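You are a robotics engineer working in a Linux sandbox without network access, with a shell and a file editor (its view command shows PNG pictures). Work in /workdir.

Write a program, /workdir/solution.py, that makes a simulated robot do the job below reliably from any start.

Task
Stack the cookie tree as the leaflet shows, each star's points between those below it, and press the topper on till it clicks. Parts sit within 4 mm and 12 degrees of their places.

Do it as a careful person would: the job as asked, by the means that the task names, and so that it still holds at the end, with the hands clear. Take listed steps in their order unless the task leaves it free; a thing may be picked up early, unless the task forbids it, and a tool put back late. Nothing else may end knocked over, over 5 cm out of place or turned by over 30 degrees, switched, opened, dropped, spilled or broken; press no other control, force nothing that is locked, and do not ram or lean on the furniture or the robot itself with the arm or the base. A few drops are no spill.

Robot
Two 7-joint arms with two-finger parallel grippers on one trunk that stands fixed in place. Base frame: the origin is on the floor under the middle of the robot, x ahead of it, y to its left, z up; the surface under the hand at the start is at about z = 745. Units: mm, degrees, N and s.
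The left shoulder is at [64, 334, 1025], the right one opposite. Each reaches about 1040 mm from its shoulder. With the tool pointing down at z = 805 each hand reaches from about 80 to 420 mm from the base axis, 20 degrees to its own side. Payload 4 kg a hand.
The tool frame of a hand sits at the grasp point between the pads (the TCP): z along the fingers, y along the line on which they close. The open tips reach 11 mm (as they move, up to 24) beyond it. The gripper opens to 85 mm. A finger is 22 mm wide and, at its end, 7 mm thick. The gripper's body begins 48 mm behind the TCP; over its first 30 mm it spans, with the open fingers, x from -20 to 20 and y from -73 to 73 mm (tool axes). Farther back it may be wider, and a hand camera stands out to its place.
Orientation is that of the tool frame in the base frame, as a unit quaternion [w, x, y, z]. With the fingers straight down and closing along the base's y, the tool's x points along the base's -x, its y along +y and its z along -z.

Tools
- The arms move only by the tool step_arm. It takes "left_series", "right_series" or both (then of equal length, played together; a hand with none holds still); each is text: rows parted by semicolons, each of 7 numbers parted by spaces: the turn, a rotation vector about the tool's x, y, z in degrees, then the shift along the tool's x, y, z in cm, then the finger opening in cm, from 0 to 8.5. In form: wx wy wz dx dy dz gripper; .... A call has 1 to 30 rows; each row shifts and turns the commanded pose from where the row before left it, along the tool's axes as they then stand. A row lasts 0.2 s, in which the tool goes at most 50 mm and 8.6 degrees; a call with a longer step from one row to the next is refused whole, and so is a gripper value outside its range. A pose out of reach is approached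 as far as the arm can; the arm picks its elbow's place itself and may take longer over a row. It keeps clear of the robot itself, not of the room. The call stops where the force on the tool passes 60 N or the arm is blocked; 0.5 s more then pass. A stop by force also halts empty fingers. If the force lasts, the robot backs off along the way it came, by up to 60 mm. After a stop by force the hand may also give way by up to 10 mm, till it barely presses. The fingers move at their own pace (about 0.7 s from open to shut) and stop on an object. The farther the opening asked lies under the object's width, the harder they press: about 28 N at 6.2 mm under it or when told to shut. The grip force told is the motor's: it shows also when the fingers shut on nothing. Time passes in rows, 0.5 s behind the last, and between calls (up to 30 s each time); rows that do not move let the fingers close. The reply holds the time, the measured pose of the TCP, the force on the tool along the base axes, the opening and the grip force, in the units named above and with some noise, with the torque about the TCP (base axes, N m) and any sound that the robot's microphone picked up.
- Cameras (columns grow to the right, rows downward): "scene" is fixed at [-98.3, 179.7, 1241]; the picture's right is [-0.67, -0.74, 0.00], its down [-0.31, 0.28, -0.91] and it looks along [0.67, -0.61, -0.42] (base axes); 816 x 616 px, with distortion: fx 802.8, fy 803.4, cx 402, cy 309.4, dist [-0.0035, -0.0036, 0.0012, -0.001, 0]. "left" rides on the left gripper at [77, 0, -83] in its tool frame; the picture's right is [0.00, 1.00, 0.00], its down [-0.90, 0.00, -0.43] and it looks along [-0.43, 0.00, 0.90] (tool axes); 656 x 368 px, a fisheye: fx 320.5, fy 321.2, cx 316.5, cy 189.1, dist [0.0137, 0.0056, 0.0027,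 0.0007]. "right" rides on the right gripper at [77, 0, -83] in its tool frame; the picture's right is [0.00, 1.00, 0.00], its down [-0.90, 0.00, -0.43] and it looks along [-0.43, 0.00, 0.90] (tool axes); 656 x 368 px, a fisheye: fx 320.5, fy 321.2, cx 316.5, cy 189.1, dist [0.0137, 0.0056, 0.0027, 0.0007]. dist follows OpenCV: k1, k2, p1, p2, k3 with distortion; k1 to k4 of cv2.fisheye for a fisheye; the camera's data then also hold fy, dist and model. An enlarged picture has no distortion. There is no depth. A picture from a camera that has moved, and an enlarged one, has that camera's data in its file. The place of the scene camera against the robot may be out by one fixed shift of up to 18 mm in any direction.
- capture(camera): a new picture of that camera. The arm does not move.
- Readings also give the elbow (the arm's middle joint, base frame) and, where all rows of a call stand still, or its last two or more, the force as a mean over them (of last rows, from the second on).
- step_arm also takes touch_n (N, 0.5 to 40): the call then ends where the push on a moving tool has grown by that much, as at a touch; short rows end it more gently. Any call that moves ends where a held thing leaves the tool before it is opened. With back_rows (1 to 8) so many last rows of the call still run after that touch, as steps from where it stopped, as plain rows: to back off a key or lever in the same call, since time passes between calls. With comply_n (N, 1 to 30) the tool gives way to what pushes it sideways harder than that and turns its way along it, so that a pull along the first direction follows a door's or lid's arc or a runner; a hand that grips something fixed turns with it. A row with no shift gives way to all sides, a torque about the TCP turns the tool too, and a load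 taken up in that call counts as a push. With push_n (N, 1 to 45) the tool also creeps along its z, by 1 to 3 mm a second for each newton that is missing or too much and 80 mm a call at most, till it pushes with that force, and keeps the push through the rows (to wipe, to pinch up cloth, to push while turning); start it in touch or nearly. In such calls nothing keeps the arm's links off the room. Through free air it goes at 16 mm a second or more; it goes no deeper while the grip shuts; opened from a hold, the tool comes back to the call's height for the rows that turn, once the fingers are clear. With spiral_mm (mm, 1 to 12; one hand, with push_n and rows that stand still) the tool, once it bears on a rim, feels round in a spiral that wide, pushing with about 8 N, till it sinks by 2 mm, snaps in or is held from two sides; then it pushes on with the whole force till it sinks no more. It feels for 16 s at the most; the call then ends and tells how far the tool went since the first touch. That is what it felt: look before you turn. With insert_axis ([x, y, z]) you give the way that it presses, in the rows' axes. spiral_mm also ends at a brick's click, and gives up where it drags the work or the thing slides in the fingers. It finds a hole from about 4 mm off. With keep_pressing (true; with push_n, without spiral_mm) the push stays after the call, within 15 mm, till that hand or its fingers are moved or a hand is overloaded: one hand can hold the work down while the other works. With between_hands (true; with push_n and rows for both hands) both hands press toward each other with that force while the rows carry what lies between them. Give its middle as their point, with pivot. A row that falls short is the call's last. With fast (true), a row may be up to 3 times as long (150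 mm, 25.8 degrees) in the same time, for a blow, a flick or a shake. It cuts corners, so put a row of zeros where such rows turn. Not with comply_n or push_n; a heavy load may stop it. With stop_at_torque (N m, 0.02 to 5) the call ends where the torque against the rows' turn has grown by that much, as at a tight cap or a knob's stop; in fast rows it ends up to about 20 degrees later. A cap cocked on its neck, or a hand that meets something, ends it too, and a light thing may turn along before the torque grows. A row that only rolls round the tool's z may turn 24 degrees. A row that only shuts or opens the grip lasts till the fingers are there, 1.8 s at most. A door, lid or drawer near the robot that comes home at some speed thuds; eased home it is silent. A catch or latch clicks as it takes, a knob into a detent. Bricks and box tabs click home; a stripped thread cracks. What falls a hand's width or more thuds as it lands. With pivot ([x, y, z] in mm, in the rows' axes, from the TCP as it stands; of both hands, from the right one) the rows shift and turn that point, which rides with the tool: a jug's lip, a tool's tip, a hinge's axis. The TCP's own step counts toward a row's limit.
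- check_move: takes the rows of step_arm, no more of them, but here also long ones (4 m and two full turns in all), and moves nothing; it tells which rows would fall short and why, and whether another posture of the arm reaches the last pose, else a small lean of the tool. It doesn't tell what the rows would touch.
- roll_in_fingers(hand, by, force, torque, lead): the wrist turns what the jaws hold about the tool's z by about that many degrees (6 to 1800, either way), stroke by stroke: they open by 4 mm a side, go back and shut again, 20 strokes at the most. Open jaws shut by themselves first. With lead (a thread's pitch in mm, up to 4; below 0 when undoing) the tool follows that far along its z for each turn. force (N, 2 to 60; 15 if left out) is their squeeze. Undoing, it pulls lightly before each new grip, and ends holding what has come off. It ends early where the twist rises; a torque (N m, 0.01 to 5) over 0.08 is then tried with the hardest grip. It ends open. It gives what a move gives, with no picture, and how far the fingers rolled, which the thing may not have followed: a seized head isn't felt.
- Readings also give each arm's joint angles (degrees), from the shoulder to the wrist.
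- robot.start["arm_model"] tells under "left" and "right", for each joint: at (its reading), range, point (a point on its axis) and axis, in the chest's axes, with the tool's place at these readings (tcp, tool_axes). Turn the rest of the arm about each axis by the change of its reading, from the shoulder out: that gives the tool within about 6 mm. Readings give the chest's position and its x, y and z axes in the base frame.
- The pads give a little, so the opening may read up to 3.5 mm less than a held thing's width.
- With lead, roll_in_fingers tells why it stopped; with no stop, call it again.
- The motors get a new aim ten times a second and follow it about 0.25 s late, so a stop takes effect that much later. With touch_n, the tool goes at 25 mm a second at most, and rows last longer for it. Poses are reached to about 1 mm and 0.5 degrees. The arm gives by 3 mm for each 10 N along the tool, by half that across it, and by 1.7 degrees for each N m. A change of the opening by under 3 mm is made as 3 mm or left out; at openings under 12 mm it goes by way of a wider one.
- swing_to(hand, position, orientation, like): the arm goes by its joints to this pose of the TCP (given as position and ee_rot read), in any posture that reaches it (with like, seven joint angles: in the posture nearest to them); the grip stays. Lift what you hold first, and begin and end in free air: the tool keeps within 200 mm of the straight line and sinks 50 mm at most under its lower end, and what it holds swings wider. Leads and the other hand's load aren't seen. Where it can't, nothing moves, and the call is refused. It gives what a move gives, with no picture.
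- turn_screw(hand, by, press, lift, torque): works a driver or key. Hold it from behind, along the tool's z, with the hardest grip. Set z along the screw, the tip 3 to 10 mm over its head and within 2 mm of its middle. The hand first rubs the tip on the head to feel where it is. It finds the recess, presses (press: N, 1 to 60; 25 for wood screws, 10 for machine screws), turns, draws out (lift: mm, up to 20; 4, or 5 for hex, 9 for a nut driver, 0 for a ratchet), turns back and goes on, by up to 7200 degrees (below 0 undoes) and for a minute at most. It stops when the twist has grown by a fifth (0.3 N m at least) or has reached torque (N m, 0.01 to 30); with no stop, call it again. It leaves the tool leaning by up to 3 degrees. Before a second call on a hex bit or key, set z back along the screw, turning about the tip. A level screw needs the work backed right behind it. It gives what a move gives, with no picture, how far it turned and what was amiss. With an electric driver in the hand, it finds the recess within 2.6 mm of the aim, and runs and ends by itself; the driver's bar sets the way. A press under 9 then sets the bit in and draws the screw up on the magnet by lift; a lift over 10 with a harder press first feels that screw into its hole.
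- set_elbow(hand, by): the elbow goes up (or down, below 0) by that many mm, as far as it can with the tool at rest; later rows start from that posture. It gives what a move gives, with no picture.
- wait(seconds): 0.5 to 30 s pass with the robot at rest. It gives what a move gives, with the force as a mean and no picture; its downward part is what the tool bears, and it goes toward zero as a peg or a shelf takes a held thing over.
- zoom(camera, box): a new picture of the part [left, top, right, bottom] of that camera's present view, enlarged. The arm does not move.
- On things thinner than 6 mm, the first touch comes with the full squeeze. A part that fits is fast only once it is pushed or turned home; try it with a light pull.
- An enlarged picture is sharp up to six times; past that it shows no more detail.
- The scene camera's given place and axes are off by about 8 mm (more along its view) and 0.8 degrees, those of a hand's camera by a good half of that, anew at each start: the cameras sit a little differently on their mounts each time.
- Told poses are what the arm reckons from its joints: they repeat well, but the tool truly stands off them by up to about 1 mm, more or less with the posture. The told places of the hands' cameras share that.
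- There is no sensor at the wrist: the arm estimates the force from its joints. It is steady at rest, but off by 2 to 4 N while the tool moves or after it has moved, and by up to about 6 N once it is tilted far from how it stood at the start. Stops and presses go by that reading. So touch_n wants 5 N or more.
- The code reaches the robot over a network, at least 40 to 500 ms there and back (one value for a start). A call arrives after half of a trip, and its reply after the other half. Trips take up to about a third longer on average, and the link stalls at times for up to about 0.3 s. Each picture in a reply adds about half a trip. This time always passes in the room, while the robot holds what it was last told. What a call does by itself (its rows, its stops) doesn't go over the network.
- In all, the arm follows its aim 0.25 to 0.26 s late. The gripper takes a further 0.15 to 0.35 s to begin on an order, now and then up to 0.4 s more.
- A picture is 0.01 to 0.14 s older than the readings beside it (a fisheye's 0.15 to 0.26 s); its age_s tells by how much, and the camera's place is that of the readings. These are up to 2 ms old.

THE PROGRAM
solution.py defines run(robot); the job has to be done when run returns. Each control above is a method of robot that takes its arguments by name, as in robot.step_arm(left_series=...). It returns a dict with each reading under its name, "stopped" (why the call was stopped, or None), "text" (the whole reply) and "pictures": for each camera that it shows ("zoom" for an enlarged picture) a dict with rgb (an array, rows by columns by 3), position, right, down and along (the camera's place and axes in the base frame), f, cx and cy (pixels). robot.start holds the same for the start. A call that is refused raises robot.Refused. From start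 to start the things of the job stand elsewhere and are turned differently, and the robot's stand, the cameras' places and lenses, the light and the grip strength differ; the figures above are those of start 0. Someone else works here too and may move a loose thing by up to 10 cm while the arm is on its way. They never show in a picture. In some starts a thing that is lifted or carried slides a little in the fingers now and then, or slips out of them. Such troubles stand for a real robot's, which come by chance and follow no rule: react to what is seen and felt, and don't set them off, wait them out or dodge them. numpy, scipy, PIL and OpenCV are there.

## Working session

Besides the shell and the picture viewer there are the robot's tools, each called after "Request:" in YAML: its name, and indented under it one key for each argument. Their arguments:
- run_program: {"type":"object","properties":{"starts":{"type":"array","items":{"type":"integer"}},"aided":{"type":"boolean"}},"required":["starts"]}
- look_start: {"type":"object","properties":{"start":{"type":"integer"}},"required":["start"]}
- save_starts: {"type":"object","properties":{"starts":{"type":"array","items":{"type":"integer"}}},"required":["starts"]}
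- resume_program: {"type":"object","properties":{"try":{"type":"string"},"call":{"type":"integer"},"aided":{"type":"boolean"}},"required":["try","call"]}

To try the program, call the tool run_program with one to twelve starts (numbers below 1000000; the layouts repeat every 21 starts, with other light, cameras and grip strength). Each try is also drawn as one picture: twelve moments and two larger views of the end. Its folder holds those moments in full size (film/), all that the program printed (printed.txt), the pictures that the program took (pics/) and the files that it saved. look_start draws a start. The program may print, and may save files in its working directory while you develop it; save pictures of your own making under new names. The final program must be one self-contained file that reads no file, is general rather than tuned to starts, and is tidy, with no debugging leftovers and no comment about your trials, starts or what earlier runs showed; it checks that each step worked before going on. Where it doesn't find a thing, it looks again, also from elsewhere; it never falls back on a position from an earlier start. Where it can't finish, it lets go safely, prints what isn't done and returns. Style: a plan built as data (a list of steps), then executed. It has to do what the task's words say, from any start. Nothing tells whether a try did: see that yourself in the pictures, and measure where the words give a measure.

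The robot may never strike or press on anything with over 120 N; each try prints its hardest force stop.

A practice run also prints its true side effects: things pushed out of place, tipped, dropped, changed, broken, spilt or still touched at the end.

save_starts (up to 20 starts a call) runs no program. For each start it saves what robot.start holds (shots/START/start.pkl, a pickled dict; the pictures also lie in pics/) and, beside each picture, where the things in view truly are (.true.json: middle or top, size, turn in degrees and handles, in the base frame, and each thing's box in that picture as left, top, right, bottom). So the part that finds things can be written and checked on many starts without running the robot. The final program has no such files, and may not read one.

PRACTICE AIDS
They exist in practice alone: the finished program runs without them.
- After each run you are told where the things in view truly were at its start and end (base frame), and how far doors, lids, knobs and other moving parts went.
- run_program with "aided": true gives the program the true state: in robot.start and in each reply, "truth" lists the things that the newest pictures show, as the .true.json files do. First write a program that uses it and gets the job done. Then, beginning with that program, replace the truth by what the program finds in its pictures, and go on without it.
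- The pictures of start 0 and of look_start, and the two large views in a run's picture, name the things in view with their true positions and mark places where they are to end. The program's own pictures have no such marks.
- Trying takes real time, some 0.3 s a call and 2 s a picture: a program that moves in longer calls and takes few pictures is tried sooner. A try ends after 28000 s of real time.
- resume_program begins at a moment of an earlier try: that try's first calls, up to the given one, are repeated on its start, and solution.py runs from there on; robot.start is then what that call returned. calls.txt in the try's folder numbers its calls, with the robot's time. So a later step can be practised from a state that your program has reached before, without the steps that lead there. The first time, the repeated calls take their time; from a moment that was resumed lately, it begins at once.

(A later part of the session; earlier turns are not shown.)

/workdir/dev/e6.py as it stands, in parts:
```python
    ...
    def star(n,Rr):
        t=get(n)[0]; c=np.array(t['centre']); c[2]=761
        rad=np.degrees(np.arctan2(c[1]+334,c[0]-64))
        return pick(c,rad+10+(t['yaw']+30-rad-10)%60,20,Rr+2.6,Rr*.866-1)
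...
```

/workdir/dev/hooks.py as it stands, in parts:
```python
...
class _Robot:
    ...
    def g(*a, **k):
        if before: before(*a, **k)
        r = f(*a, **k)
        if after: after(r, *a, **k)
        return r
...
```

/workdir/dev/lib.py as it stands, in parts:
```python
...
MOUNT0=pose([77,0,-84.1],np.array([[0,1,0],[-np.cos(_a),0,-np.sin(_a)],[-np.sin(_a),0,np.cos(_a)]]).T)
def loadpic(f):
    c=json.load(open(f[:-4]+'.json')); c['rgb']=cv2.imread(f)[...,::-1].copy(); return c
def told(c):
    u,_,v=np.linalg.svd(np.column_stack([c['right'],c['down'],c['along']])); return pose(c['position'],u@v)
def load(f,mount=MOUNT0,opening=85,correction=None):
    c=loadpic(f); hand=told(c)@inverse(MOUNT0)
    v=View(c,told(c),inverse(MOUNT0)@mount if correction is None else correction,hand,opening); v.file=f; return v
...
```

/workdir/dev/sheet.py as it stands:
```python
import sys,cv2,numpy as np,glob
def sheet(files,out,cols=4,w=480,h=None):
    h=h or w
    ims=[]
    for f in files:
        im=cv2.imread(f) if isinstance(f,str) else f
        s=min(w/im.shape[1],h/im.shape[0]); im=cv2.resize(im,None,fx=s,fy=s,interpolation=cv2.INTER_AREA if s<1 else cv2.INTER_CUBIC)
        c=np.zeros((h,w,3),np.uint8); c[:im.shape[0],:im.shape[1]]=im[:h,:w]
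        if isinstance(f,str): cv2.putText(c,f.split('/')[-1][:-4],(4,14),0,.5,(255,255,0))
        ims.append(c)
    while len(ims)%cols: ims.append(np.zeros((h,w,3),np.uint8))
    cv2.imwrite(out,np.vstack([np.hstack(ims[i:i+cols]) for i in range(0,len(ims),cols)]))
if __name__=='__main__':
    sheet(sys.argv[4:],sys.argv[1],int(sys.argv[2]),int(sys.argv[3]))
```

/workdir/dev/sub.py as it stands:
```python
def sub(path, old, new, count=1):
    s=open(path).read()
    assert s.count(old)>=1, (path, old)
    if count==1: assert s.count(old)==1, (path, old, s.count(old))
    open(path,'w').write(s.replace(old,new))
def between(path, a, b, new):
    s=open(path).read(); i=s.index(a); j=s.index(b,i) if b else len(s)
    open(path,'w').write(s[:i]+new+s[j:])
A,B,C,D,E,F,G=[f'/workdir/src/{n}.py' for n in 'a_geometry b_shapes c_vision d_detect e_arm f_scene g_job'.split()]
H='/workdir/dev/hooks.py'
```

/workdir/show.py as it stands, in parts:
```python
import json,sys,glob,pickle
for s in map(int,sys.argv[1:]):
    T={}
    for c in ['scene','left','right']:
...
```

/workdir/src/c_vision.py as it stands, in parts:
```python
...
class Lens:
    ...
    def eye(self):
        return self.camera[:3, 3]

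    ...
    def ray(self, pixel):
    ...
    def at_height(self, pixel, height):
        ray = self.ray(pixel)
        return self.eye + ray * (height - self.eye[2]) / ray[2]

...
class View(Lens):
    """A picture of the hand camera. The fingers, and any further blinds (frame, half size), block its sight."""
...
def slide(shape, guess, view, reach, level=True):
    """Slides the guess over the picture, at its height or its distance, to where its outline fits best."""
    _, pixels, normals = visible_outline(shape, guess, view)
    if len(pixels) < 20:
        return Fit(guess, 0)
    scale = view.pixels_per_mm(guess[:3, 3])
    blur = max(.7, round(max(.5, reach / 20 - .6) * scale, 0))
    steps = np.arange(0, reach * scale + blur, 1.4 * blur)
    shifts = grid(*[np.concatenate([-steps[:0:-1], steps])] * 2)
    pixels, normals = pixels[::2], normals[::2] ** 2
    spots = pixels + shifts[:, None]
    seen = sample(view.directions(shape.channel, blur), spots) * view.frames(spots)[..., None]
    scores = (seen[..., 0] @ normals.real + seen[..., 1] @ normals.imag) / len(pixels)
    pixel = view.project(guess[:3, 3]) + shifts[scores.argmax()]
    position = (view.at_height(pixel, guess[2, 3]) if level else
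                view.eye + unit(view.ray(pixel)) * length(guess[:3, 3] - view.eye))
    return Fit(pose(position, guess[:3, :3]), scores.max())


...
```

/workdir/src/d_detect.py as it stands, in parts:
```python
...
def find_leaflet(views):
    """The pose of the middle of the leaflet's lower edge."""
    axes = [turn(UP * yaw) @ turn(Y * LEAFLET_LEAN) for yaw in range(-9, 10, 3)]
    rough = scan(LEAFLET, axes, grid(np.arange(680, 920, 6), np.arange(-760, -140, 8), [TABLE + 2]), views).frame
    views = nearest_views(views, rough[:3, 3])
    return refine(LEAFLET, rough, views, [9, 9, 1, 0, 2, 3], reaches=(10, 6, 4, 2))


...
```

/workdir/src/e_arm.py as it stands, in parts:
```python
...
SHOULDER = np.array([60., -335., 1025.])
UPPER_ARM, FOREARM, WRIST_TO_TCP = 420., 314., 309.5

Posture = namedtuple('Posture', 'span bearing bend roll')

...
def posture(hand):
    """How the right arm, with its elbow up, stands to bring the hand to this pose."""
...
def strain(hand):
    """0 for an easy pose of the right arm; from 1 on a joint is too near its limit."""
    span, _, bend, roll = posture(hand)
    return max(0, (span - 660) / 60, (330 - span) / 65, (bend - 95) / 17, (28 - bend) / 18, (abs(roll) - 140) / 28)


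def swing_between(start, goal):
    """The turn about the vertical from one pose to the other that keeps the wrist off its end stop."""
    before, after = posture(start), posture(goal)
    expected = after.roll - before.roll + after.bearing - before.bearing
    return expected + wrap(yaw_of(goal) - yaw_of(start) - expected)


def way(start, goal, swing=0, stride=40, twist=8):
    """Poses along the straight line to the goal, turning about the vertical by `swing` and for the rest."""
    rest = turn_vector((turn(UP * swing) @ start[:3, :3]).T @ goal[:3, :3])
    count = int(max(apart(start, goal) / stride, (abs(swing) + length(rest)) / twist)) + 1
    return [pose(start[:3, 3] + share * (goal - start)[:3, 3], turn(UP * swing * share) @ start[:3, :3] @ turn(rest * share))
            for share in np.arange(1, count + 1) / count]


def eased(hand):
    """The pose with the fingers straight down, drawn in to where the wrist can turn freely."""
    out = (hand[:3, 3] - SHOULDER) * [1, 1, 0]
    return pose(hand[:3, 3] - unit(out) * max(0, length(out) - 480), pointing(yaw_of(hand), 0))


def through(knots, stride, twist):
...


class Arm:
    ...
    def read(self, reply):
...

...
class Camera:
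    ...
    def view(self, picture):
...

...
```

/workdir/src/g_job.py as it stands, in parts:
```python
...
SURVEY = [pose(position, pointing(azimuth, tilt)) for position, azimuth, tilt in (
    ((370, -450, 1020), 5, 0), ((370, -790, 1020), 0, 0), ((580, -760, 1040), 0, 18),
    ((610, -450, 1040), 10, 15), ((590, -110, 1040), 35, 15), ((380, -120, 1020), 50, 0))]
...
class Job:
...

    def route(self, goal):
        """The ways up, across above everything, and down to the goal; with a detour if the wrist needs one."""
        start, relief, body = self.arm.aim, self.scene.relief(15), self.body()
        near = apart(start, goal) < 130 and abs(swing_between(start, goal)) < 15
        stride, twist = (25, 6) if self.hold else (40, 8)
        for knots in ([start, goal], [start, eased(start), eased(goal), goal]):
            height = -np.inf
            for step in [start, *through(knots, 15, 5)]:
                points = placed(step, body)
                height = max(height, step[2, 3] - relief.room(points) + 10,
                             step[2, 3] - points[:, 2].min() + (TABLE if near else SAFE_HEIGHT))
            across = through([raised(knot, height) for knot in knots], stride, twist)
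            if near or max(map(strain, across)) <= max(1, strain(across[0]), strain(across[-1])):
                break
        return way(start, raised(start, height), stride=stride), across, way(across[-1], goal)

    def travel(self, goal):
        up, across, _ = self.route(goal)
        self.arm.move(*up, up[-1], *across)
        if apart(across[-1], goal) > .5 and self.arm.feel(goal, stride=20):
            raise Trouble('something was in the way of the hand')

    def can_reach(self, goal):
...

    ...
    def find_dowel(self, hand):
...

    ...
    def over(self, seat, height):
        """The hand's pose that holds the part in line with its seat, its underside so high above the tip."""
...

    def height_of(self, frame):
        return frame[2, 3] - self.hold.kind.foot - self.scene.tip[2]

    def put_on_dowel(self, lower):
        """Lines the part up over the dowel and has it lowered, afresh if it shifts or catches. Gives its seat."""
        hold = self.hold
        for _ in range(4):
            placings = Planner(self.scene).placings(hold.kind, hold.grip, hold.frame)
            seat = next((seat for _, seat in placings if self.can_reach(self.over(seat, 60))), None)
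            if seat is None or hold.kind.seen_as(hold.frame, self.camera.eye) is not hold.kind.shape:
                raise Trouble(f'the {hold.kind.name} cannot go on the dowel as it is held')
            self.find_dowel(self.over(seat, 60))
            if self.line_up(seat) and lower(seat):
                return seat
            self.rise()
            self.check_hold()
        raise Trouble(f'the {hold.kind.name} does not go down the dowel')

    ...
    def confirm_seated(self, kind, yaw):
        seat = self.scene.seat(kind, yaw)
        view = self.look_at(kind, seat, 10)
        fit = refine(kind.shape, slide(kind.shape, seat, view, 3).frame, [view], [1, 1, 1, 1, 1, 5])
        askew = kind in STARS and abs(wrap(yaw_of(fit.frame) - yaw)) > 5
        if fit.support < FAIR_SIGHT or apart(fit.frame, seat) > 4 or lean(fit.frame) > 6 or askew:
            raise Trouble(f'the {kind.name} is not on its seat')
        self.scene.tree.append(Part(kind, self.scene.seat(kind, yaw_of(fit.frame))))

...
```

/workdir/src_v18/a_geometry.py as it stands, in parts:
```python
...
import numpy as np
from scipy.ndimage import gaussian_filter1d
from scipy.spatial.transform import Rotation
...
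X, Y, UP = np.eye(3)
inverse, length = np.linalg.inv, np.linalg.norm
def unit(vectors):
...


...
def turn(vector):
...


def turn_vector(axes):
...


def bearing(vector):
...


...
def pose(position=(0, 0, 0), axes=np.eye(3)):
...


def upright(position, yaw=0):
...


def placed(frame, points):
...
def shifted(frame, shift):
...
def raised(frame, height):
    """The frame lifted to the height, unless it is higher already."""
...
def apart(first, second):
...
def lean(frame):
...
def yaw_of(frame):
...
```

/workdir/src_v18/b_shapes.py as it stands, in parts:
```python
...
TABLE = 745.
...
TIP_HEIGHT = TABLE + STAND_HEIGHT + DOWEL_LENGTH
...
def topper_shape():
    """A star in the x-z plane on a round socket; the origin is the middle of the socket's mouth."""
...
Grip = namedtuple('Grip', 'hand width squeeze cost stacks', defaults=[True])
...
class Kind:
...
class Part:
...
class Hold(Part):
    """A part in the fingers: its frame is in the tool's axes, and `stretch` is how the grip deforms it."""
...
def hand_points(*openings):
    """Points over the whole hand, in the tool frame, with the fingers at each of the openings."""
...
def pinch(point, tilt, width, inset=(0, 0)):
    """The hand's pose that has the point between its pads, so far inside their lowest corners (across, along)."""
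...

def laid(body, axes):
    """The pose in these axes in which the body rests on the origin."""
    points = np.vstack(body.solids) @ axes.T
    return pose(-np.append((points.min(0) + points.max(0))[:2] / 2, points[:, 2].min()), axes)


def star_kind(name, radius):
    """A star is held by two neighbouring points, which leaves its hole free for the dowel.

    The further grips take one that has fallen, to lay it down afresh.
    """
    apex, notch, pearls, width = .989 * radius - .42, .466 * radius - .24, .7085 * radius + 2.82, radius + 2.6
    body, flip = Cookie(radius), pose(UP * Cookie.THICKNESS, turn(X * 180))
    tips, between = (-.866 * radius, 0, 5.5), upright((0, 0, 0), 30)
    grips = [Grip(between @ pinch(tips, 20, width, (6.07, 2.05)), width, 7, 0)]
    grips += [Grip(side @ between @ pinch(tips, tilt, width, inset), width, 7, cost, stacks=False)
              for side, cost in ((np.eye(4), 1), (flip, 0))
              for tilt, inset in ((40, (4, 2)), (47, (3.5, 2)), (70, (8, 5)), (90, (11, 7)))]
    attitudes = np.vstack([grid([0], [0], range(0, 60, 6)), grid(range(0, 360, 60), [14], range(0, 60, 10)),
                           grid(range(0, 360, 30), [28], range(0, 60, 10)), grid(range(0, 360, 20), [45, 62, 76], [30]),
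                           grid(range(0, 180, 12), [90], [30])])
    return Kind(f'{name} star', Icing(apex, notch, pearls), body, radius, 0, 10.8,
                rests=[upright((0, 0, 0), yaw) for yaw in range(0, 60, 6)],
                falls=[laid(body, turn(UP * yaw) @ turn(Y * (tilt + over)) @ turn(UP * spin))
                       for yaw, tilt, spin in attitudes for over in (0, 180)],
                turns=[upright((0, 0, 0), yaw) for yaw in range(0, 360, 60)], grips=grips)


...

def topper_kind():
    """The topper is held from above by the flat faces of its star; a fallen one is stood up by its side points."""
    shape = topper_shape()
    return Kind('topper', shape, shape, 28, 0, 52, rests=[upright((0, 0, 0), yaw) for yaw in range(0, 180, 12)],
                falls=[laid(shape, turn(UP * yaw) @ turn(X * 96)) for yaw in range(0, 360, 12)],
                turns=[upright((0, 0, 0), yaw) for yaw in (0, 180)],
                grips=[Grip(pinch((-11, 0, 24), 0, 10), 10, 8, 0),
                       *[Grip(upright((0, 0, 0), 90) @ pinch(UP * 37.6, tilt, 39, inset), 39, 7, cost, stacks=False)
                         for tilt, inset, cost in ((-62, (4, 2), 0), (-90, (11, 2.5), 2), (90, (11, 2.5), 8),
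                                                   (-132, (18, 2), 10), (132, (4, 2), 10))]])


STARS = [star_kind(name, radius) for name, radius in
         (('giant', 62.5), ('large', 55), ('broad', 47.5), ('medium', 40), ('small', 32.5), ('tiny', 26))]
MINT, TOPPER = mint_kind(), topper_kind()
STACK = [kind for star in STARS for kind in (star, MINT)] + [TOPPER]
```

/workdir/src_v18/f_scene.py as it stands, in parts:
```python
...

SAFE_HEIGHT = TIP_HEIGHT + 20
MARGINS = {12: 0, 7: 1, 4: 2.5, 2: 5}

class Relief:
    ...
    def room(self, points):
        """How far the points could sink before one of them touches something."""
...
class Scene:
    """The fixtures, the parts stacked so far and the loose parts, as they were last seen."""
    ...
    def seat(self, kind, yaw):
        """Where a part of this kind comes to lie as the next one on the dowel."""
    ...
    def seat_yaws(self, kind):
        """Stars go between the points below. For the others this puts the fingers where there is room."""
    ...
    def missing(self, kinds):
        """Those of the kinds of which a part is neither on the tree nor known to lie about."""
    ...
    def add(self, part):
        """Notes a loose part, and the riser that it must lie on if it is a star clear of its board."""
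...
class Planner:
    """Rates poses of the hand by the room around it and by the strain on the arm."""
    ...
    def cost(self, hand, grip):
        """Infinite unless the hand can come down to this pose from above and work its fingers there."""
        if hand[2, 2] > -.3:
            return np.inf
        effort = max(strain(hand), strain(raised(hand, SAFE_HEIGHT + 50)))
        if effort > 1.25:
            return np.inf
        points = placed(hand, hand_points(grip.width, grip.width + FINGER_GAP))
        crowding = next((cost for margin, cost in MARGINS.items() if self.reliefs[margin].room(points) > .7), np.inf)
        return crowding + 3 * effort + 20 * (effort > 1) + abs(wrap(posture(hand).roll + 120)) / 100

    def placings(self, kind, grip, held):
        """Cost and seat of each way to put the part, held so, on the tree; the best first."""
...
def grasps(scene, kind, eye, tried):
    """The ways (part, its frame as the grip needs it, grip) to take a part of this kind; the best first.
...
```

View /workdir/runs/023_start52/film.png

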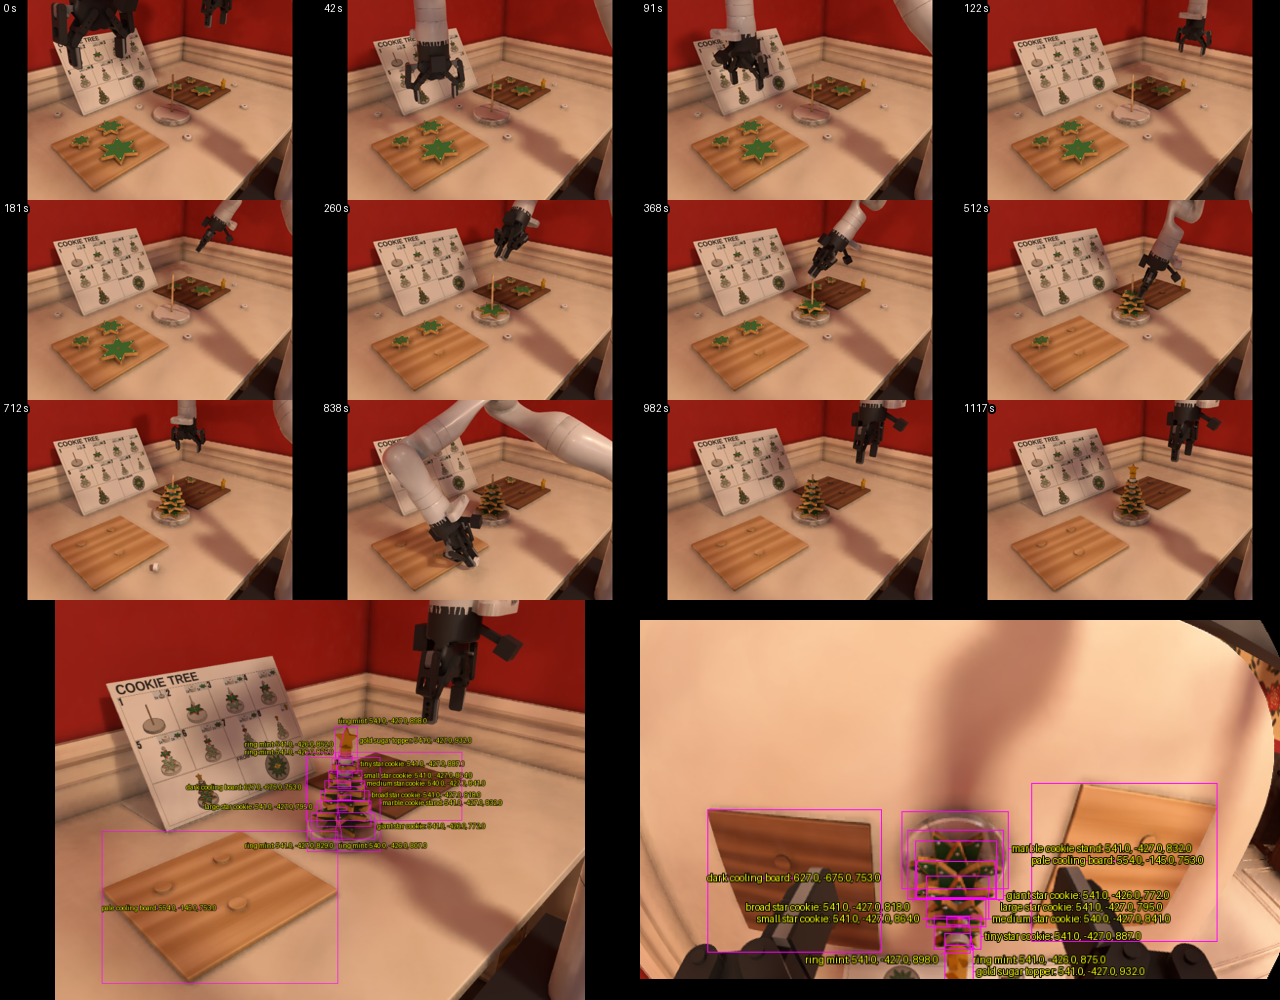

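```bash
cd /workdir; python3 - <<'E'
exec(open('/workdir/dev/sub.py').read())
sub(A,"from scipy.ndimage import gaussian_filter1d","from scipy.ndimage import gaussian_filter1d, maximum_filter1d")
sub(E,'''def swing_between(''','''def ceiling(hand):
    """The height to which the hand can rise from this pose before the arm has to stretch."""
    wrist = placed(hand, UP * -WRIST_TO_TCP) - SHOULDER
    return hand[2, 3] - wrist[2] + np.sqrt(max(0, 700 ** 2 - wrist[:2] @ wrist[:2]))


def swing_between(''')
sub(F,"effort = max(strain(hand), strain(raised(hand, SAFE_HEIGHT + 50)))","effort = max(strain(hand), strain(raised(shifted(hand, UP * HOVER), min(SAFE_HEIGHT + 50, ceiling(hand)))))")
sub(F,"SAFE_HEIGHT = TIP_HEIGHT + 20\n","SAFE_HEIGHT, HOVER = TIP_HEIGHT + 20, 80\n")
sub(F,"if effort > 1.25:","if effort > MOST_STRAIN:")
sub(E,"UPPER_ARM, FOREARM, WRIST_TO_TCP = 420., 314., 309.5\n","UPPER_ARM, FOREARM, WRIST_TO_TCP = 420., 314., 309.5\nMOST_STRAIN = 1.2\n")
sub(G,"UP * 80","UP * HOVER",2)
between(G,"    def route(self","    def travel(",'''    def route(self, goal):
        """The ways up, across and down to the goal; with a detour if the wrist needs one.

        The way across leads above the dowel. Far out it is only as high as the arm gets, or as the things below need.
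        """
        start, relief, body = self.arm.aim, self.scene.relief(15), self.body()
        near = apart(start, goal) < 130 and abs(swing_between(start, goal)) < 15
        stride, twist = (25, 6) if self.hold else (40, 8)
        for knots in ([start, goal], [start, eased(start), eased(goal), goal]):
            steps = [start, *through(knots, stride, twist)]
            floors = maximum_filter1d([step[2, 3] - relief.room(placed(step, body)) + 10 for step in steps], 3)
            droop = max(step[2, 3] - placed(step, body)[:, 2].min() for step in steps)
            height = max(floors.max(), droop + (TABLE if near else SAFE_HEIGHT))
            steps = [raised(step, max(floor, min(height, ceiling(step)))) for step, floor in zip(steps, floors)]
            if near or max(map(strain, steps)) <= max(1, strain(steps[0]), strain(steps[-1])):
                break
        return way(start, steps[0], stride=stride), through(steps, 1.2 * stride, twist + .5), way(steps[-1], goal)

''')
sub(G,"if apart(across[-1], goal) > .5 and","if apart(across[-1], goal) > .5 and")
sub(G,'''            seat = next((seat for _, seat in placings if self.can_reach(self.over(seat, 60))), None)
''','''            seat = next((seat for _, seat in placings if self.can_reach(self.lookout(seat))), None)
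''')
sub(G,"self.find_dowel(self.over(seat, 60))","self.find_dowel(self.lookout(seat))")
sub(G,'''    def height_of(self, frame):''','''    def lookout(self, seat):
        """The pose over the seat from which the dowel is measured."""
        low = self.over(seat, 20)
        return raised(low, min(low[2, 3] + 40, ceiling(low)))

    def height_of(self, frame):''')
sub(G,"slide(kind.shape, seat, view, 3).frame","slide(kind.shape, seat, view, 3, level=False).frame")
sub(C,'''    position = (view.at_height(pixel, guess[2, 3]) if level else
                view.eye + unit(view.ray(pixel)) * length(guess[:3, 3] - view.eye))
''','''    ray = unit(view.ray(pixel))
    position = view.at_height(pixel, guess[2, 3]) if level and ray[2] < -.5 else view.eye + ray * length(guess[:3, 3] - view.eye)
''')
sub(G,"slide(kind.shape, seat, view, 3, level=False).frame","slide(kind.shape, seat, view, 3).frame")
between(B,"def topper_kind():","STARS = [",'''def topper_kind():
    """The topper is held from above by the flat faces of its star.

    The further grips, on the faces or the side points, take one that is far out or has fallen, to stand it up afresh.
    """
    shape, across = topper_shape(), upright((0, 0, 0), 90)
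    grips = [Grip(pinch((-11, 0, 24), 0, 10), 10, 8, 0), Grip(pinch(UP * 34, 32, 10, (11, 6)), 10, 8, 0, stacks=False)]
    grips += [Grip(across @ pinch(UP * 37.6, tilt, 39, inset), 39, 7, cost, stacks=False)
              for tilt, inset, cost in ((35, (11, 7), 2), (-62, (4, 2), 0), (-90, (11, 2.5), 2), (90, (11, 2.5), 8),
                                        (-132, (18, 2), 10), (132, (4, 2), 10))]
    return Kind('topper', shape, shape, 28, 0, 52, rests=[upright((0, 0, 0), yaw) for yaw in range(0, 180, 12)],
                falls=[laid(shape, turn(UP * yaw) @ turn(X * 96)) for yaw in range(0, 360, 12)],
                turns=[upright((0, 0, 0), yaw) for yaw in (0, 180)], grips=grips)


''')
E
ls shots | head -50; ls shots/1; python3 -c "
import json,glob
print(json.load(open(glob.glob('/workdir/shots/1/pics/*scene.true.json')[0])))" | cut -c1-1500; grep -l "grasps(" dev/*.py; cat dev/t37.py | head -40
```

```text
0
1
10
11
12
13
14
15
16
17
18
19
2
20
21
22
23
24
25
26
27
28
29
3
30
31
32
33
34
35
36
37
38
39
4
5
6
7
8
9
pics
start.pkl
{'time_s': 0.0, 'things': [{'name': 'marble cookie stand', 'centre': [506.0, -446.0, 832.0], 'size': [140.0, 140.0, 174.0], 'yaw': -177.0, 'tilt': 0, 'foot_top_z': [745.0, 919.0], 'box': [402, 252, 517, 413]}, {'name': 'giant star cookie', 'centre': [572.0, -190.0, 766.0], 'size': [125.0, 110.0, 11.0], 'yaw': -90.0, 'tilt': 0, 'foot_top_z': [761.0, 772.0], 'box': [196, 389, 299, 459]}, {'name': 'ring mint', 'centre': [647.0, -392.0, 751.0], 'size': [25.0, 25.0, 12.0], 'yaw': 50.0, 'tilt': 0, 'foot_top_z': [745.0, 757.0], 'box': [344, 343, 364, 359]}, {'name': 'large star cookie', 'centre': [525.0, -727.0, 766.0], 'size': [110.0, 97.0, 11.0], 'yaw': -66.0, 'tilt': 0, 'foot_top_z': [761.0, 772.0], 'box': [554, 283, 628, 318]}, {'name':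 'ring mint', 'centre': [663.0, -336.0, 758.0], 'size': [25.0, 25.0, 12.0], 'yaw': -2.0, 'tilt': 40, 'foot_top_z': [745.0, 771.0], 'box': [301, 347, 321, 363]}, {'name': 'broad star cookie', 'centre': [694.0, -245.0, 766.0], 'size': [95.0, 84.0, 11.0], 'yaw': -64.0, 'tilt': 0, 'foot_top_z': [761.0, 772.0], 'box': [197, 344, 274, 384]}, {'name': 'ring mint', 'centre': [488.0, -13.0, 751.0], 'size': [25.0, 25.0, 12.0], 'yaw': 111.0, 'tilt': 0, 'foot_top_z': [745.0, 757.0], 'box': [111, 532, 141, 560]}, {'name': 'medium star cookie', 'centre': [635.0, -650.0, 766.0], 'size': [80.0, 71.0, 11.0], 'yaw': -40.0, 'tilt': 0, 'foot_top_z': [761.0, 772.0], 'box': [474, 277, 523, 305]}, {'name': 'ring mint', 'centre': [541.0, -619.0, 761.0], 'size': [25.0, 25
dev/exp_drop.py
dev/t37.py
src=open('/workdir/dev/t34.py').read(); exec(src[:src.index('for R,kind,g,idx,t in cases:\n    views')])
if os.path.exists('/tmp/parts.pkl'): P=pickle.load(open('/tmp/parts.pkl','rb'))
else:
    P=[(KINDS.index(kind),identify([kind],g,[R.view(i) for i in idx]).frame) for R,kind,g,idx,t in cases[:16:2]+cases[16:17]]; pickle.dump(P,open('/tmp/parts.pkl','wb'))
for k,f in P[:-1]: sc.add(Part(KINDS[k],f))
eye=MOUNT0[:3,3]
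def show(kind):
    t0=time.time(); Gs=grasps(sc,kind,eye,[]); print(kind.name,len(Gs),f't{time.time()-t0:.1f}')
    for part,fr,grip in Gs[:3]:
        h=fr@grip.hand; i=[g is grip for g in kind.grips].index(True)
        path=laying(Hold(kind,inverse(grip.hand),grip))
        print('   grip',i,grip.stacks,h[:3,3],'yaw',round(yaw_of(h)),'tilt',round(180-lean(h)),'camz',round(h[2,0],2),'strain',round(strain(h),2),'lay',len(path),path[0][:3,3],path[-1][:3,3],round(180-lean(path[0])))
    return Gs
for kind in KINDS: show(kind)
sc.loose=[p for p in sc.loose if p.kind not in (STARS[5],STARS[3])]; sc.add(Part(STARS[5],P[-1][1])); show(STARS[5])
for kind,gi in ((STARS[0],4),(STARS[4],4),(STARS[5],6),(TOPPER,1),(MINT,12),(STARS[0],0)):
    grip=kind.grips[gi]; hold=Hold(kind,inverse(grip.hand),grip); t0=time.time()
    planner,path=Planner(sc),laying(hold); opts=[]; S=sc.free_spots(kind.radius)
    for spot in S:
        for az in range(0,360,30):
            hands=[upright(spot,az)@s for s in path]; opts.append((planner.cost(hands[0],grip)+planner.cost(hands[-1],grip),spot,az))
    ok=sorted([o for o in opts if o[0]<np.inf],key=lambda o:o[0]); print(kind.name,gi,len(S),len(ok),f't{time.time()-t0:.1f}',ok[:2],path[0][:3,3],path[-1][:3,3],len(path))
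```

```bash
cd /workdir; cat > dev/t44.py <<'E'
exec(open('/workdir/dev/lib.py').read())
def things(s):
    T={}
    for f in glob.glob(f'/workdir/shots/{s}/pics/*.true.json'):
        for t in json.load(open(f))['things']: T[t['name'],tuple(t['centre'])]=t
    return list(T.values())
if not os.path.exists('/tmp/leaflets.pkl'):
    L={}
    for s in range(21):
        f=glob.glob(f'/workdir/shots/{s}/pics/*scene.png')[0]; c=loadpic(f); v=View(c,told(c),np.eye(4),pose((0,0,3000)),85)
        fit=find_leaflet([v]); L[s]=fit.frame; print(s,round(fit.support,2),fit.frame[:3,3],round(yaw_of(fit.frame),1),round(lean(fit.frame),1))
    pickle.dump(L,open('/tmp/leaflets.pkl','wb'))
L=pickle.load(open('/tmp/leaflets.pkl','rb'))
class FakeArm: pass
def build(s,rng=None,move=None):
    sc=Scene(); sc.leaflet=pose([L[s][0,3],L[s][1,3],747],turn(UP*yaw_of(L[s]))@turn(Y*28.5)); T=things(s)
    for t in T:
        if 'board' in t['name']: sc.boards.append(upright([*t['centre'][:2],750],t['yaw']))
        if 'marble' in t['name']: sc.tip=np.array([*t['centre'][:2],919.])
    for t in T:
        n=t['name']; c=np.array(t['centre'])
        if 'star cookie' in n: sc.add(Part([k for k in STARS if k.name in n][0],upright([*c[:2],761],t['yaw'])))
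        if 'topper' in n: sc.add(Part(TOPPER,upright([*c[:2],t['foot_top_z'][0]],t['yaw'])))
        if 'mint' in n:
            ax=np.eye(3)
            if t['tilt']>10:
                b=min(sc.boards,key=lambda b:length(b[:3,3]-c)); loc=placed(inverse(b),c); k=abs(loc[:2]).argmax(); out=b[:3,k]*np.sign(loc[k])
                ax=turn(UP*(bearing(out) if t['tilt']<85 else t['yaw']+90))@turn(Y*t['tilt'])
            sc.add(Part(MINT,pose(c,ax)))
    return sc
def simulate(sc,tag):
    j=Job.__new__(Job); j.scene=sc; j.arm=FakeArm(); j.arm.aim=SURVEY[-1]; j.hold=None; j.arm.grip=85; out=[]
    def go(goal):
        legs=j.route(goal); P=[j.arm.aim]+[p for l in legs for p in l]
        d=max(apart(a,b) for a,b in zip(P,P[1:])); r=max(length(turn_vector(a[:3,:3].T@b[:3,:3])) for a,b in zip(P,P[1:]))
        assert d<49.9 and r<8.55,(d,r)
        rel=sc.relief(2); room=min(rel.room(placed(p,j.body())) for p in through(legs[1],8,3)[::2]+legs[1][:1])
        j.arm.aim=goal; return max(map(strain,P)),room,len(P)
    for kind in STACK:
        Gs=grasps(sc,kind,MOUNT0[:3,3],[])
        if not Gs: out.append(f'{kind.name}:NONE {[p.frame[:3,3] for p in sc.loose if p.kind is kind]}'); sc.loose.remove([p for p in sc.loose if p.kind is kind][0]); sc.tree.append(Part(kind,sc.seat(kind,sc.seat_yaws(kind)[0]))); continue
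        part,fr,grip=Gs[0]; hand=fr@grip.hand; j.arm.grip=grip.width+15; sc.loose.remove(part)
        a=go(shifted(hand,UP*80)); j.hold=Hold(kind,inverse(grip.hand),grip); j.arm.aim=shifted(hand,UP*20)
        pl=Planner(sc).placings(kind,grip,j.hold.frame)
        note=''
        if pl: seat=pl[0][1]; b=go(j.lookout(seat))
        else: seat=sc.seat(kind,sc.seat_yaws(kind)[0]); b=(0,99,0); note=' REGRIP'
        s=max(a[0],b[0]); room=min(a[1],b[1]); n=len([g for g in Gs if g[0] is part])
        if s>.9 or room<8 or note or (n<3 and kind is not TOPPER): out.append(f'{kind.name}{part.frame[:2,3]} n{n} t{180-lean(hand):.0f} s{s:.2f} r{room:.0f}{note}')
        sc.tree.append(Part(kind,seat)); j.hold=None; j.arm.aim=shifted(j.arm.aim,UP*0)
    print(tag,*out,sep=' | ',flush=True)
if __name__=='__main__':
    for s in range(21):
        t=time.time(); sc=build(s); simulate(sc,f'{s} missing{[k.name for k in sc.missing(STACK)]}' ) if not sc.missing(STACK) else print(s,'missing',[k.name for k in sc.missing(STACK)])
E
time python3 dev/t44.py
```

```text
0 0.6 [ 768.18 -456.36  746.9 ] 3.4 27.9
1 0.62 [ 759.6  -408.37  746.97] 1.3 28.7
2 0.83 [ 793.11 -355.14  747.01] -0.5 29.2
3 0.43 [ 813.67 -427.14  747.23] -0.1 27.7
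4 0.8 [ 812.19 -494.79  747.04] -0.3 27.9
5 0.5 [ 812.31 -486.77  747.05] -3.7 29.2
6 0.82 [ 785.78 -425.83  747.11] -0.2 26.8
7 0.7 [ 797.01 -523.01  746.97] 1.3 28.1
8 0.8 [ 780.84 -515.81  747.06] 0.0 27.0
9 0.84 [ 777.85 -483.98  746.99] 0.8 28.1
10 0.71 [ 784.27 -402.17  747.19] 0.7 27.2
11 0.6 [ 775.29 -408.9   747.02] 2.0 28.7
12 0.42 [ 808.39 -468.68  746.8 ] -3.3 27.8
13 0.79 [ 791.59 -446.17  746.99] -0.2 28.3
14 0.68 [ 771.85 -552.19  746.89] 3.0 28.7
15 0.67 [ 825.23 -420.31  747.11] -0.2 28.0
16 0.87 [ 790.51 -482.3   747.12] 1.3 27.3
17 0.62 [ 781.63 -416.71  747.43] 1.3 28.6
18 0.5 [ 835.82 -437.22  747.07] 1.8 29.0
19 0.7 [ 782.66 -474.72  747.11] -0.5 27.9
20 0.64 [ 790.78 -475.53  747.2 ] 0.2 28.9
0 missing[] | mint[ 514. -390.] n133 t38 s0.94 r44
1 missing[]
2 missing[]
3 missing[]
4 missing[] | topper[ 522. -874.] n5 t0 s1.16 r41
5 missing[]
6 missing[]
7 missing[] | medium star[ 662. -790.] n9 t20 s0.98 r32 | mint[ 675. -696.] n41 t18 s0.99 r58 | topper[ 455. -918.] n5 t0 s1.06 r42
8 missing[] | topper[ 532. -890.] n3 t62 s0.48 r99 REGRIP
9 missing[]
10 missing[] | mint:NONE [array([ 855., -654.,  751.])]
11 missing[]
12 missing[]
13 missing[]
14 missing[] | mint[733. -74.] n6 t20 s0.07 r51 REGRIP
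15 missing[]
16 missing[] | topper[ 554. -833.] n4 t0 s1.02 r39
17 missing[] | mint[598.   1.] n12 t18 s0.40 r67 REGRIP
18 missing[] | broad star[ 744. -245.] n9 t20 s0.91 r21 | topper[ 583. -835.] n3 t62 s0.43 r94 REGRIP
19 missing[] | mint[ 471. -326.] n50 t20 s1.39 r39 | mint:NONE [array([ 835., -710.,  751.])]
20 missing[]
real	2m6.407s
user	2m4.093s
sys	0m2.267s
```

```bash
cd /workdir; python3 - <<'E'
exec(open('/workdir/dev/sub.py').read())
sub(E,"MOST_STRAIN = 1.2\n","MOST_STRAIN = 1.25\n")
sub(E,"(span - 660) / 60","(span - 665) / 52")
sub(B,'''def laid(body, axes):''','''def mirrored(grips):
    """The grips with the camera on the far side: they reach farther out, but the camera would meet the dowel."""
    return [grip._replace(hand=grip.hand @ upright((0, 0, 0), 180), stacks=False) for grip in grips]


def laid(body, axes):''')
sub(B,"for yaw in range(0, 360, 60)], grips=grips)","for yaw in range(0, 360, 60)], grips=grips + mirrored(grips[:3]))")
sub(B,'''                grips=grips)


def topper_kind''','''                grips=grips + mirrored(grips[:2] + grips[6:10]))


def topper_kind''')
sub(B,"for yaw in (0, 180)], grips=grips)","for yaw in (0, 180)], grips=grips + mirrored(grips[1:3]))")
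s=open('dev/t44.py').read()
s=s.replace("note=' REGRIP'","note=f' REGRIP g{[g is grip for g in kind.grips].index(True)} y{yaw_of(hand):.0f}'").replace("for s in range(21):\n        t=","for s in map(int,sys.argv[1:]):\n        t=")
open('dev/t44.py','w').write(s)
E
(python3 dev/t44.py 0 4 7 8 10 > /tmp/o1 &  python3 dev/t44.py 14 16 17 18 19 >/tmp/o2; wait); cat /tmp/o1 /tmp/o2
```

```text
0 missing[] | mint[ 514. -390.] n208 t38 s0.94 r44
4 missing[] | topper[ 522. -874.] n7 t0 s1.24 r41
7 missing[] | topper[ 455. -918.] n7 t0 s1.13 r42
8 missing[] | topper[ 532. -890.] n5 t32 s0.44 r81 REGRIP g8 y-270
10 missing[] | mint[ 855. -654.] n2 t62 s0.98 r55 REGRIP g18 y-150 | topper[ 532. -790.] n7 t0 s1.08 r51
14 missing[] | mint[733. -74.] n6 t20 s0.00 r51 REGRIP g12 y89
16 missing[] | topper[ 554. -833.] n7 t0 s1.08 r39
17 missing[] | mint[598.   1.] n12 t18 s0.36 r67 REGRIP g10 y-268
18 missing[] | broad star[ 744. -245.] n18 t20 s0.93 r21 | topper[ 583. -835.] n5 t32 s0.10 r79 REGRIP g8 y-268
19 missing[] | mint[ 471. -326.] n78 t20 s1.39 r39 | mint:NONE [array([ 835., -710.,  751.])]
```

```bash
cd /workdir; cat > dev/t45.py <<'E'
src=open('/workdir/dev/t44.py').read(); exec(src[:src.index("if __name__")])
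for s,pos in ((19,(835,-710)),(10,(855,-654))):
    sc=build(s); part=min(sc.loose,key=lambda p:length(p.frame[:2,3]-pos)); sc.loose=[part]
    print(s,'leaflet',sc.leaflet[:3,3],[ (b[:2,3],round(yaw_of(b))) for b in sc.boards], sc.risers)
    pl=Planner(sc,without=part)
    for gi,grip in enumerate(MINT.grips):
        row=[]
        for yaw in range(0,360,10):
            hand=part.frame@upright((0,0,0),yaw)@grip.hand
            e=max(strain(hand), strain(shifted(hand, UP * HOVER)))
            room=pl.reliefs[2].room(placed(hand,hand_points(25,40)))
            if posture(hand).span<730: row.append(f'{bearing(hand[:3,2]):.0f}:s{e:.2f}/{posture(hand).roll:.0f} r{room:.0f}')
        print(gi,round(180-lean(hand)),*row)
E
python3 dev/t45.py
```

```text
19 leaflet [ 782.66 -474.72  747.  ] [(array([ 606., -192.]), -91), (array([ 627., -675.]), -90)] [array([ 551., -186.,  755.]), array([ 572., -680.,  755.]), array([ 671., -244.,  755.]), array([ 694., -625.,  755.]), array([ 667., -128.,  755.]), array([ 687., -740.,  755.])]
0 38 0:s0.51/-125 r-124 10:s0.92/-117 r-119 -60:s0.85/118 r-165 -50:s0.45/127 r-157 -40:s0.30/142 r-152 -30:s1.06/167 r-141 -20:s0.93/-163 r-135 -10:s0.21/-139 r-132
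1 38 0:s0.55/-126 r-128 10:s0.96/-117 r-119 -60:s0.89/118 r-165 -50:s0.49/128 r-157 -40:s0.32/143 r-152 -30:s1.07/168 r-142 -20:s0.94/-163 r-135 -10:s0.26/-140 r-137
2 30 0:s1.18/-141 r-130 -50:s1.13/143 r-159 -40:s0.92/156 r-154 -30:s1.19/173 r-145 -20:s1.10/-170 r-136 -10:s0.95/-154 r-136
3 30 0:s1.24/-141 r-130 -50:s1.20/143 r-159 -40:s0.99/157 r-159 -30:s1.20/173 r-150 -20:s1.11/-170 r-141 -10:s1.02/-154 r-139
4 22
5 22
6 50 0:s0.02/-83 r-119 10:s0.24/-87 r-113 20:s0.91/-92 r-104 -70:s0.80/91 r-174 -60:s0.14/87 r-165 -50:s0.13/83 r-154 -40:s0.72/75 r-145 -30:s1.25/45 r-139 -20:s1.16/-55 r-133 -10:s0.63/-77 r-128
7 50 0:s0.02/-84 r-120 10:s0.26/-88 r-114 20:s0.93/-92 r-109 -70:s0.81/91 r-174 -60:s0.16/87 r-165 -50:s0.13/84 r-155 -40:s0.72/77 r-147 -30:s1.24/48 r-137 -20:s1.17/-58 r-134 -10:s0.63/-78 r-128
8 62 0:s0.00/-46 r-115 10:s0.00/-60 r-109 20:s0.68/-72 r-99 -70:s0.54/70 r-180 -60:s0.00/57 r-164 -50:s0.00/43 r-156 -40:s0.16/26 r-141 -30:s0.36/8 r-135 -20:s0.34/-11 r-131 -10:s0.11/-29 r-123
9 62 0:s0.00/-46 r-116 10:s0.00/-60 r-109 20:s0.69/-72 r-101 -70:s0.55/70 r-178 -60:s0.00/58 r-165 -50:s0.00/43 r-154 -40:s0.17/26 r-142 -30:s0.38/8 r-137 -20:s0.36/-11 r-133 -10:s0.12/-29 r-125
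10 75 0:s0.00/-28 r-114 10:s0.00/-42 r-105 20:s0.73/-59 r-96 -70:s0.57/56 r-191 -60:s0.00/40 r-168 -50:s0.00/26 r-159 -40:s0.00/14 r-143 -30:s0.00/4 r-135 -20:s0.00/-5 r-132 -10:s0.00/-16 r-123
11 75 0:s0.00/-28 r-112 10:s0.00/-42 r-103 20:s0.72/-59 r-94 -70:s0.57/56 r-189 -60:s0.00/40 r-166 -50:s0.00/26 r-157 -40:s0.00/14 r-145 -30:s0.00/4 r-137 -20:s0.00/-5 r-130 -10:s0.00/-16 r-121
12 90 0:s0.00/-21 r-115 10:s0.26/-35 r-108 20:s1.15/-56 r-108 -70:s0.99/51 r-215 -60:s0.13/32 r-180 -50:s0.00/19 r-163 -40:s0.00/10 r-154 -30:s0.00/3 r-137 -20:s0.00/-4 r-132 -10:s0.00/-11 r-123
13 90 0:s0.00/-21 r-113 10:s0.24/-35 r-106 20:s1.13/-55 r-106 -70:s0.98/51 r-213 -60:s0.11/32 r-178 -50:s0.00/19 r-161 -40:s0.00/10 r-152 -30:s0.00/3 r-135 -20:s0.00/-4 r-130 -10:s0.00/-11 r-121
14 38 0:s0.51/55 r-124 10:s0.92/63 r-119 -60:s0.85/-62 r-165 -50:s0.45/-53 r-157 -40:s0.17/-38 r-152 -30:s0.34/-13 r-141 -20:s0.31/17 r-135 -10:s0.21/41 r-132
15 38 0:s0.55/54 r-128 10:s0.96/63 r-119 -60:s0.89/-62 r-165 -50:s0.49/-52 r-157 -40:s0.22/-37 r-152 -30:s0.30/-12 r-142 -20:s0.27/17 r-135 -10:s0.26/40 r-137
16 50 0:s0.02/97 r-119 10:s0.24/93 r-113 20:s0.91/88 r-104 -70:s0.80/-89 r-174 -60:s0.14/-93 r-165 -50:s0.13/-97 r-154 -40:s0.72/-105 r-145 -30:s1.25/-135 r-139 -20:s1.16/125 r-133 -10:s0.63/103 r-128
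17 50 0:s0.02/96 r-120 10:s0.26/92 r-114 20:s0.93/88 r-109 -70:s0.81/-89 r-174 -60:s0.16/-93 r-165 -50:s0.13/-96 r-155 -40:s0.72/-103 r-147 -30:s1.24/-132 r-137 -20:s1.17/122 r-134 -10:s0.63/102 r-128
18 62 0:s0.00/134 r-115 10:s0.00/120 r-109 20:s0.68/108 r-99 -70:s0.54/-110 r-180 -60:s0.00/-123 r-164 -50:s0.00/-137 r-156 -40:s0.50/-154 r-141 -30:s1.15/-172 r-135 -20:s1.04/169 r-131 -10:s0.39/151 r-123
19 62 0:s0.00/134 r-116 10:s0.00/120 r-109 20:s0.69/108 r-101 -70:s0.55/-110 r-178 -60:s0.00/-122 r-165 -50:s0.00/-137 r-154 -40:s0.48/-154 r-142 -30:s1.15/-172 r-137 -20:s1.04/169 r-133 -10:s0.38/151 r-125
10 leaflet [ 784.27 -402.17  747.  ] [(array([ 554., -145.]), -92), (array([ 627., -675.]), -90)] [array([ 499., -138.,  755.]), array([ 572., -680.,  755.]), array([ 618., -198.,  755.]), array([ 694., -625.,  755.]), array([616., -82., 755.]), array([ 687., -740.,  755.])]
0 38 0:s0.29/-129 r-133 10:s0.66/-118 r-115 20:s1.14/-113 r-100 -60:s0.95/114 r-169 -50:s0.51/121 r-162 -40:s0.18/134 r-159 -30:s0.72/156 r-150 -20:s1.26/-174 r-143 -10:s0.43/-146 r-141
1 38 0:s0.34/-129 r-133 10:s0.70/-119 r-115 20:s1.18/-114 r-104 -60:s0.99/115 r-169 -50:s0.55/122 r-157 -40:s0.23/135 r-154 -30:s0.74/156 r-154 -20:s1.26/-174 r-144 -10:s0.45/-147 r-142
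2 30 0:s0.99/-145 r-136 10:s1.28/-134 r-118 -50:s1.16/137 r-161 -40:s0.91/150 r-157 -30:s0.97/166 r-154 -20:s1.32/-177 r-145 -10:s0.81/-159 r-145
3 30 0:s1.06/-145 r-141 10:s1.34/-135 r-123 -50:s1.22/138 r-159 -40:s0.98/150 r-152 -30:s0.98/166 r-153 -20:s1.32/-177 r-145 -10:s0.87/-160 r-145
4 22
5 22
6 50 0:s0.28/-79 r-119 10:s0.00/-84 r-107 20:s0.55/-88 r-87 -70:s1.00/92 r-193 -60:s0.30/87 r-172 -50:s0.00/83 r-168 -40:s0.49/76 r-161 -30:s1.04/59 r-153 -20:s1.39/-20 r-142 -10:s0.84/-68 r-134
7 50 0:s0.28/-80 r-120 10:s0.00/-85 r-105 20:s0.57/-89 r-94 -70:s1.01/92 r-195 -60:s0.32/87 r-169 -50:s0.00/83 r-163 -40:s0.50/78 r-159 -30:s1.04/61 r-151 -20:s1.37/-22 r-142 -10:s0.84/-70 r-132
8 62 0:s0.00/-38 r-112 10:s0.00/-53 r-96 20:s0.27/-66 r-78 30:s1.14/-80 r-30 -70:s0.80/74 r-207 -60:s0.00/61 r-180 -50:s0.00/48 r-171 -40:s0.00/32 r-164 -30:s0.27/14 r-156 -20:s0.34/-3 r-141 -10:s0.19/-21 r-126
9 62 0:s0.00/-39 r-112 10:s0.00/-53 r-97 20:s0.28/-66 r-79 30:s1.14/-81 r-28 -70:s0.81/74 r-205 -60:s0.00/62 r-178 -50:s0.00/48 r-169 -40:s0.01/32 r-162 -30:s0.29/15 r-154 -20:s0.36/-3 r-141 -10:s0.21/-21 r-127
10 75 0:s0.00/-22 r-115 10:s0.00/-35 r-98 20:s0.29/-50 r-65 30:s1.23/-72 r-65 -70:s0.87/62 r-223 -60:s0.00/45 r-187 -50:s0.00/30 r-176 -40:s0.00/18 r-168 -30:s0.00/7 r-159 -20:s0.00/-2 r-141 -10:s0.00/-11 r-129
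11 75 0:s0.00/-22 r-113 10:s0.00/-36 r-96 20:s0.28/-51 r-63 30:s1.23/-72 r-63 -70:s0.86/62 r-221 -60:s0.00/45 r-185 -50:s0.00/30 r-174 -40:s0.00/18 r-166 -30:s0.00/7 r-157 -20:s0.00/-2 r-139 -10:s0.00/-11 r-131
12 90 0:s0.00/-16 r-119 10:s0.00/-28 r-102 20:s0.71/-44 r-102 -60:s0.38/38 r-206 -50:s0.00/23 r-181 -40:s0.00/13 r-172 -30:s0.00/5 r-163 -20:s0.00/-1 r-146 -10:s0.00/-8 r-137
13 90 0:s0.00/-16 r-117 10:s0.00/-28 r-100 20:s0.70/-44 r-100 -60:s0.37/37 r-204 -50:s0.00/23 r-179 -40:s0.00/13 r-170 -30:s0.00/5 r-161 -20:s0.00/-1 r-144 -10:s0.00/-8 r-135
14 38 0:s0.29/51 r-133 10:s0.66/62 r-115 20:s1.14/67 r-100 -60:s0.95/-66 r-169 -50:s0.51/-59 r-162 -40:s0.18/-46 r-159 -30:s0.31/-24 r-150 -20:s0.41/6 r-143 -10:s0.20/34 r-141
15 38 0:s0.34/51 r-133 10:s0.70/61 r-115 20:s1.18/66 r-104 -60:s0.99/-65 r-169 -50:s0.55/-58 r-157 -40:s0.23/-45 r-154 -30:s0.27/-24 r-154 -20:s0.37/6 r-144 -10:s0.16/33 r-142
16 50 0:s0.28/101 r-119 10:s0.00/96 r-107 20:s0.55/92 r-87 -70:s1.00/-88 r-193 -60:s0.30/-93 r-172 -50:s0.00/-97 r-168 -40:s0.49/-104 r-161 -30:s1.04/-121 r-153 -20:s1.39/160 r-142 -10:s0.84/112 r-134
17 50 0:s0.28/100 r-120 10:s0.00/95 r-105 20:s0.57/91 r-94 -70:s1.01/-88 r-195 -60:s0.32/-93 r-169 -50:s0.00/-97 r-163 -40:s0.50/-102 r-159 -30:s1.04/-119 r-151 -20:s1.37/158 r-142 -10:s0.84/110 r-132
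18 62 0:s0.07/142 r-112 10:s0.00/127 r-96 20:s0.27/114 r-78 30:s1.14/100 r2 -70:s0.80/-106 r-207 -60:s0.00/-119 r-180 -50:s0.00/-132 r-171 -40:s0.29/-148 r-164 -30:s0.91/-166 r-156 -20:s1.31/177 r-141 -10:s0.68/159 r-126
19 62 0:s0.05/141 r-112 10:s0.00/127 r-97 20:s0.28/114 r-79 30:s1.14/99 r4 -70:s0.81/-106 r-205 -60:s0.00/-118 r-178 -50:s0.00/-132 r-169 -40:s0.27/-148 r-162 -30:s0.90/-165 r-154 -20:s1.31/177 r-141 -10:s0.66/159 r-127
```

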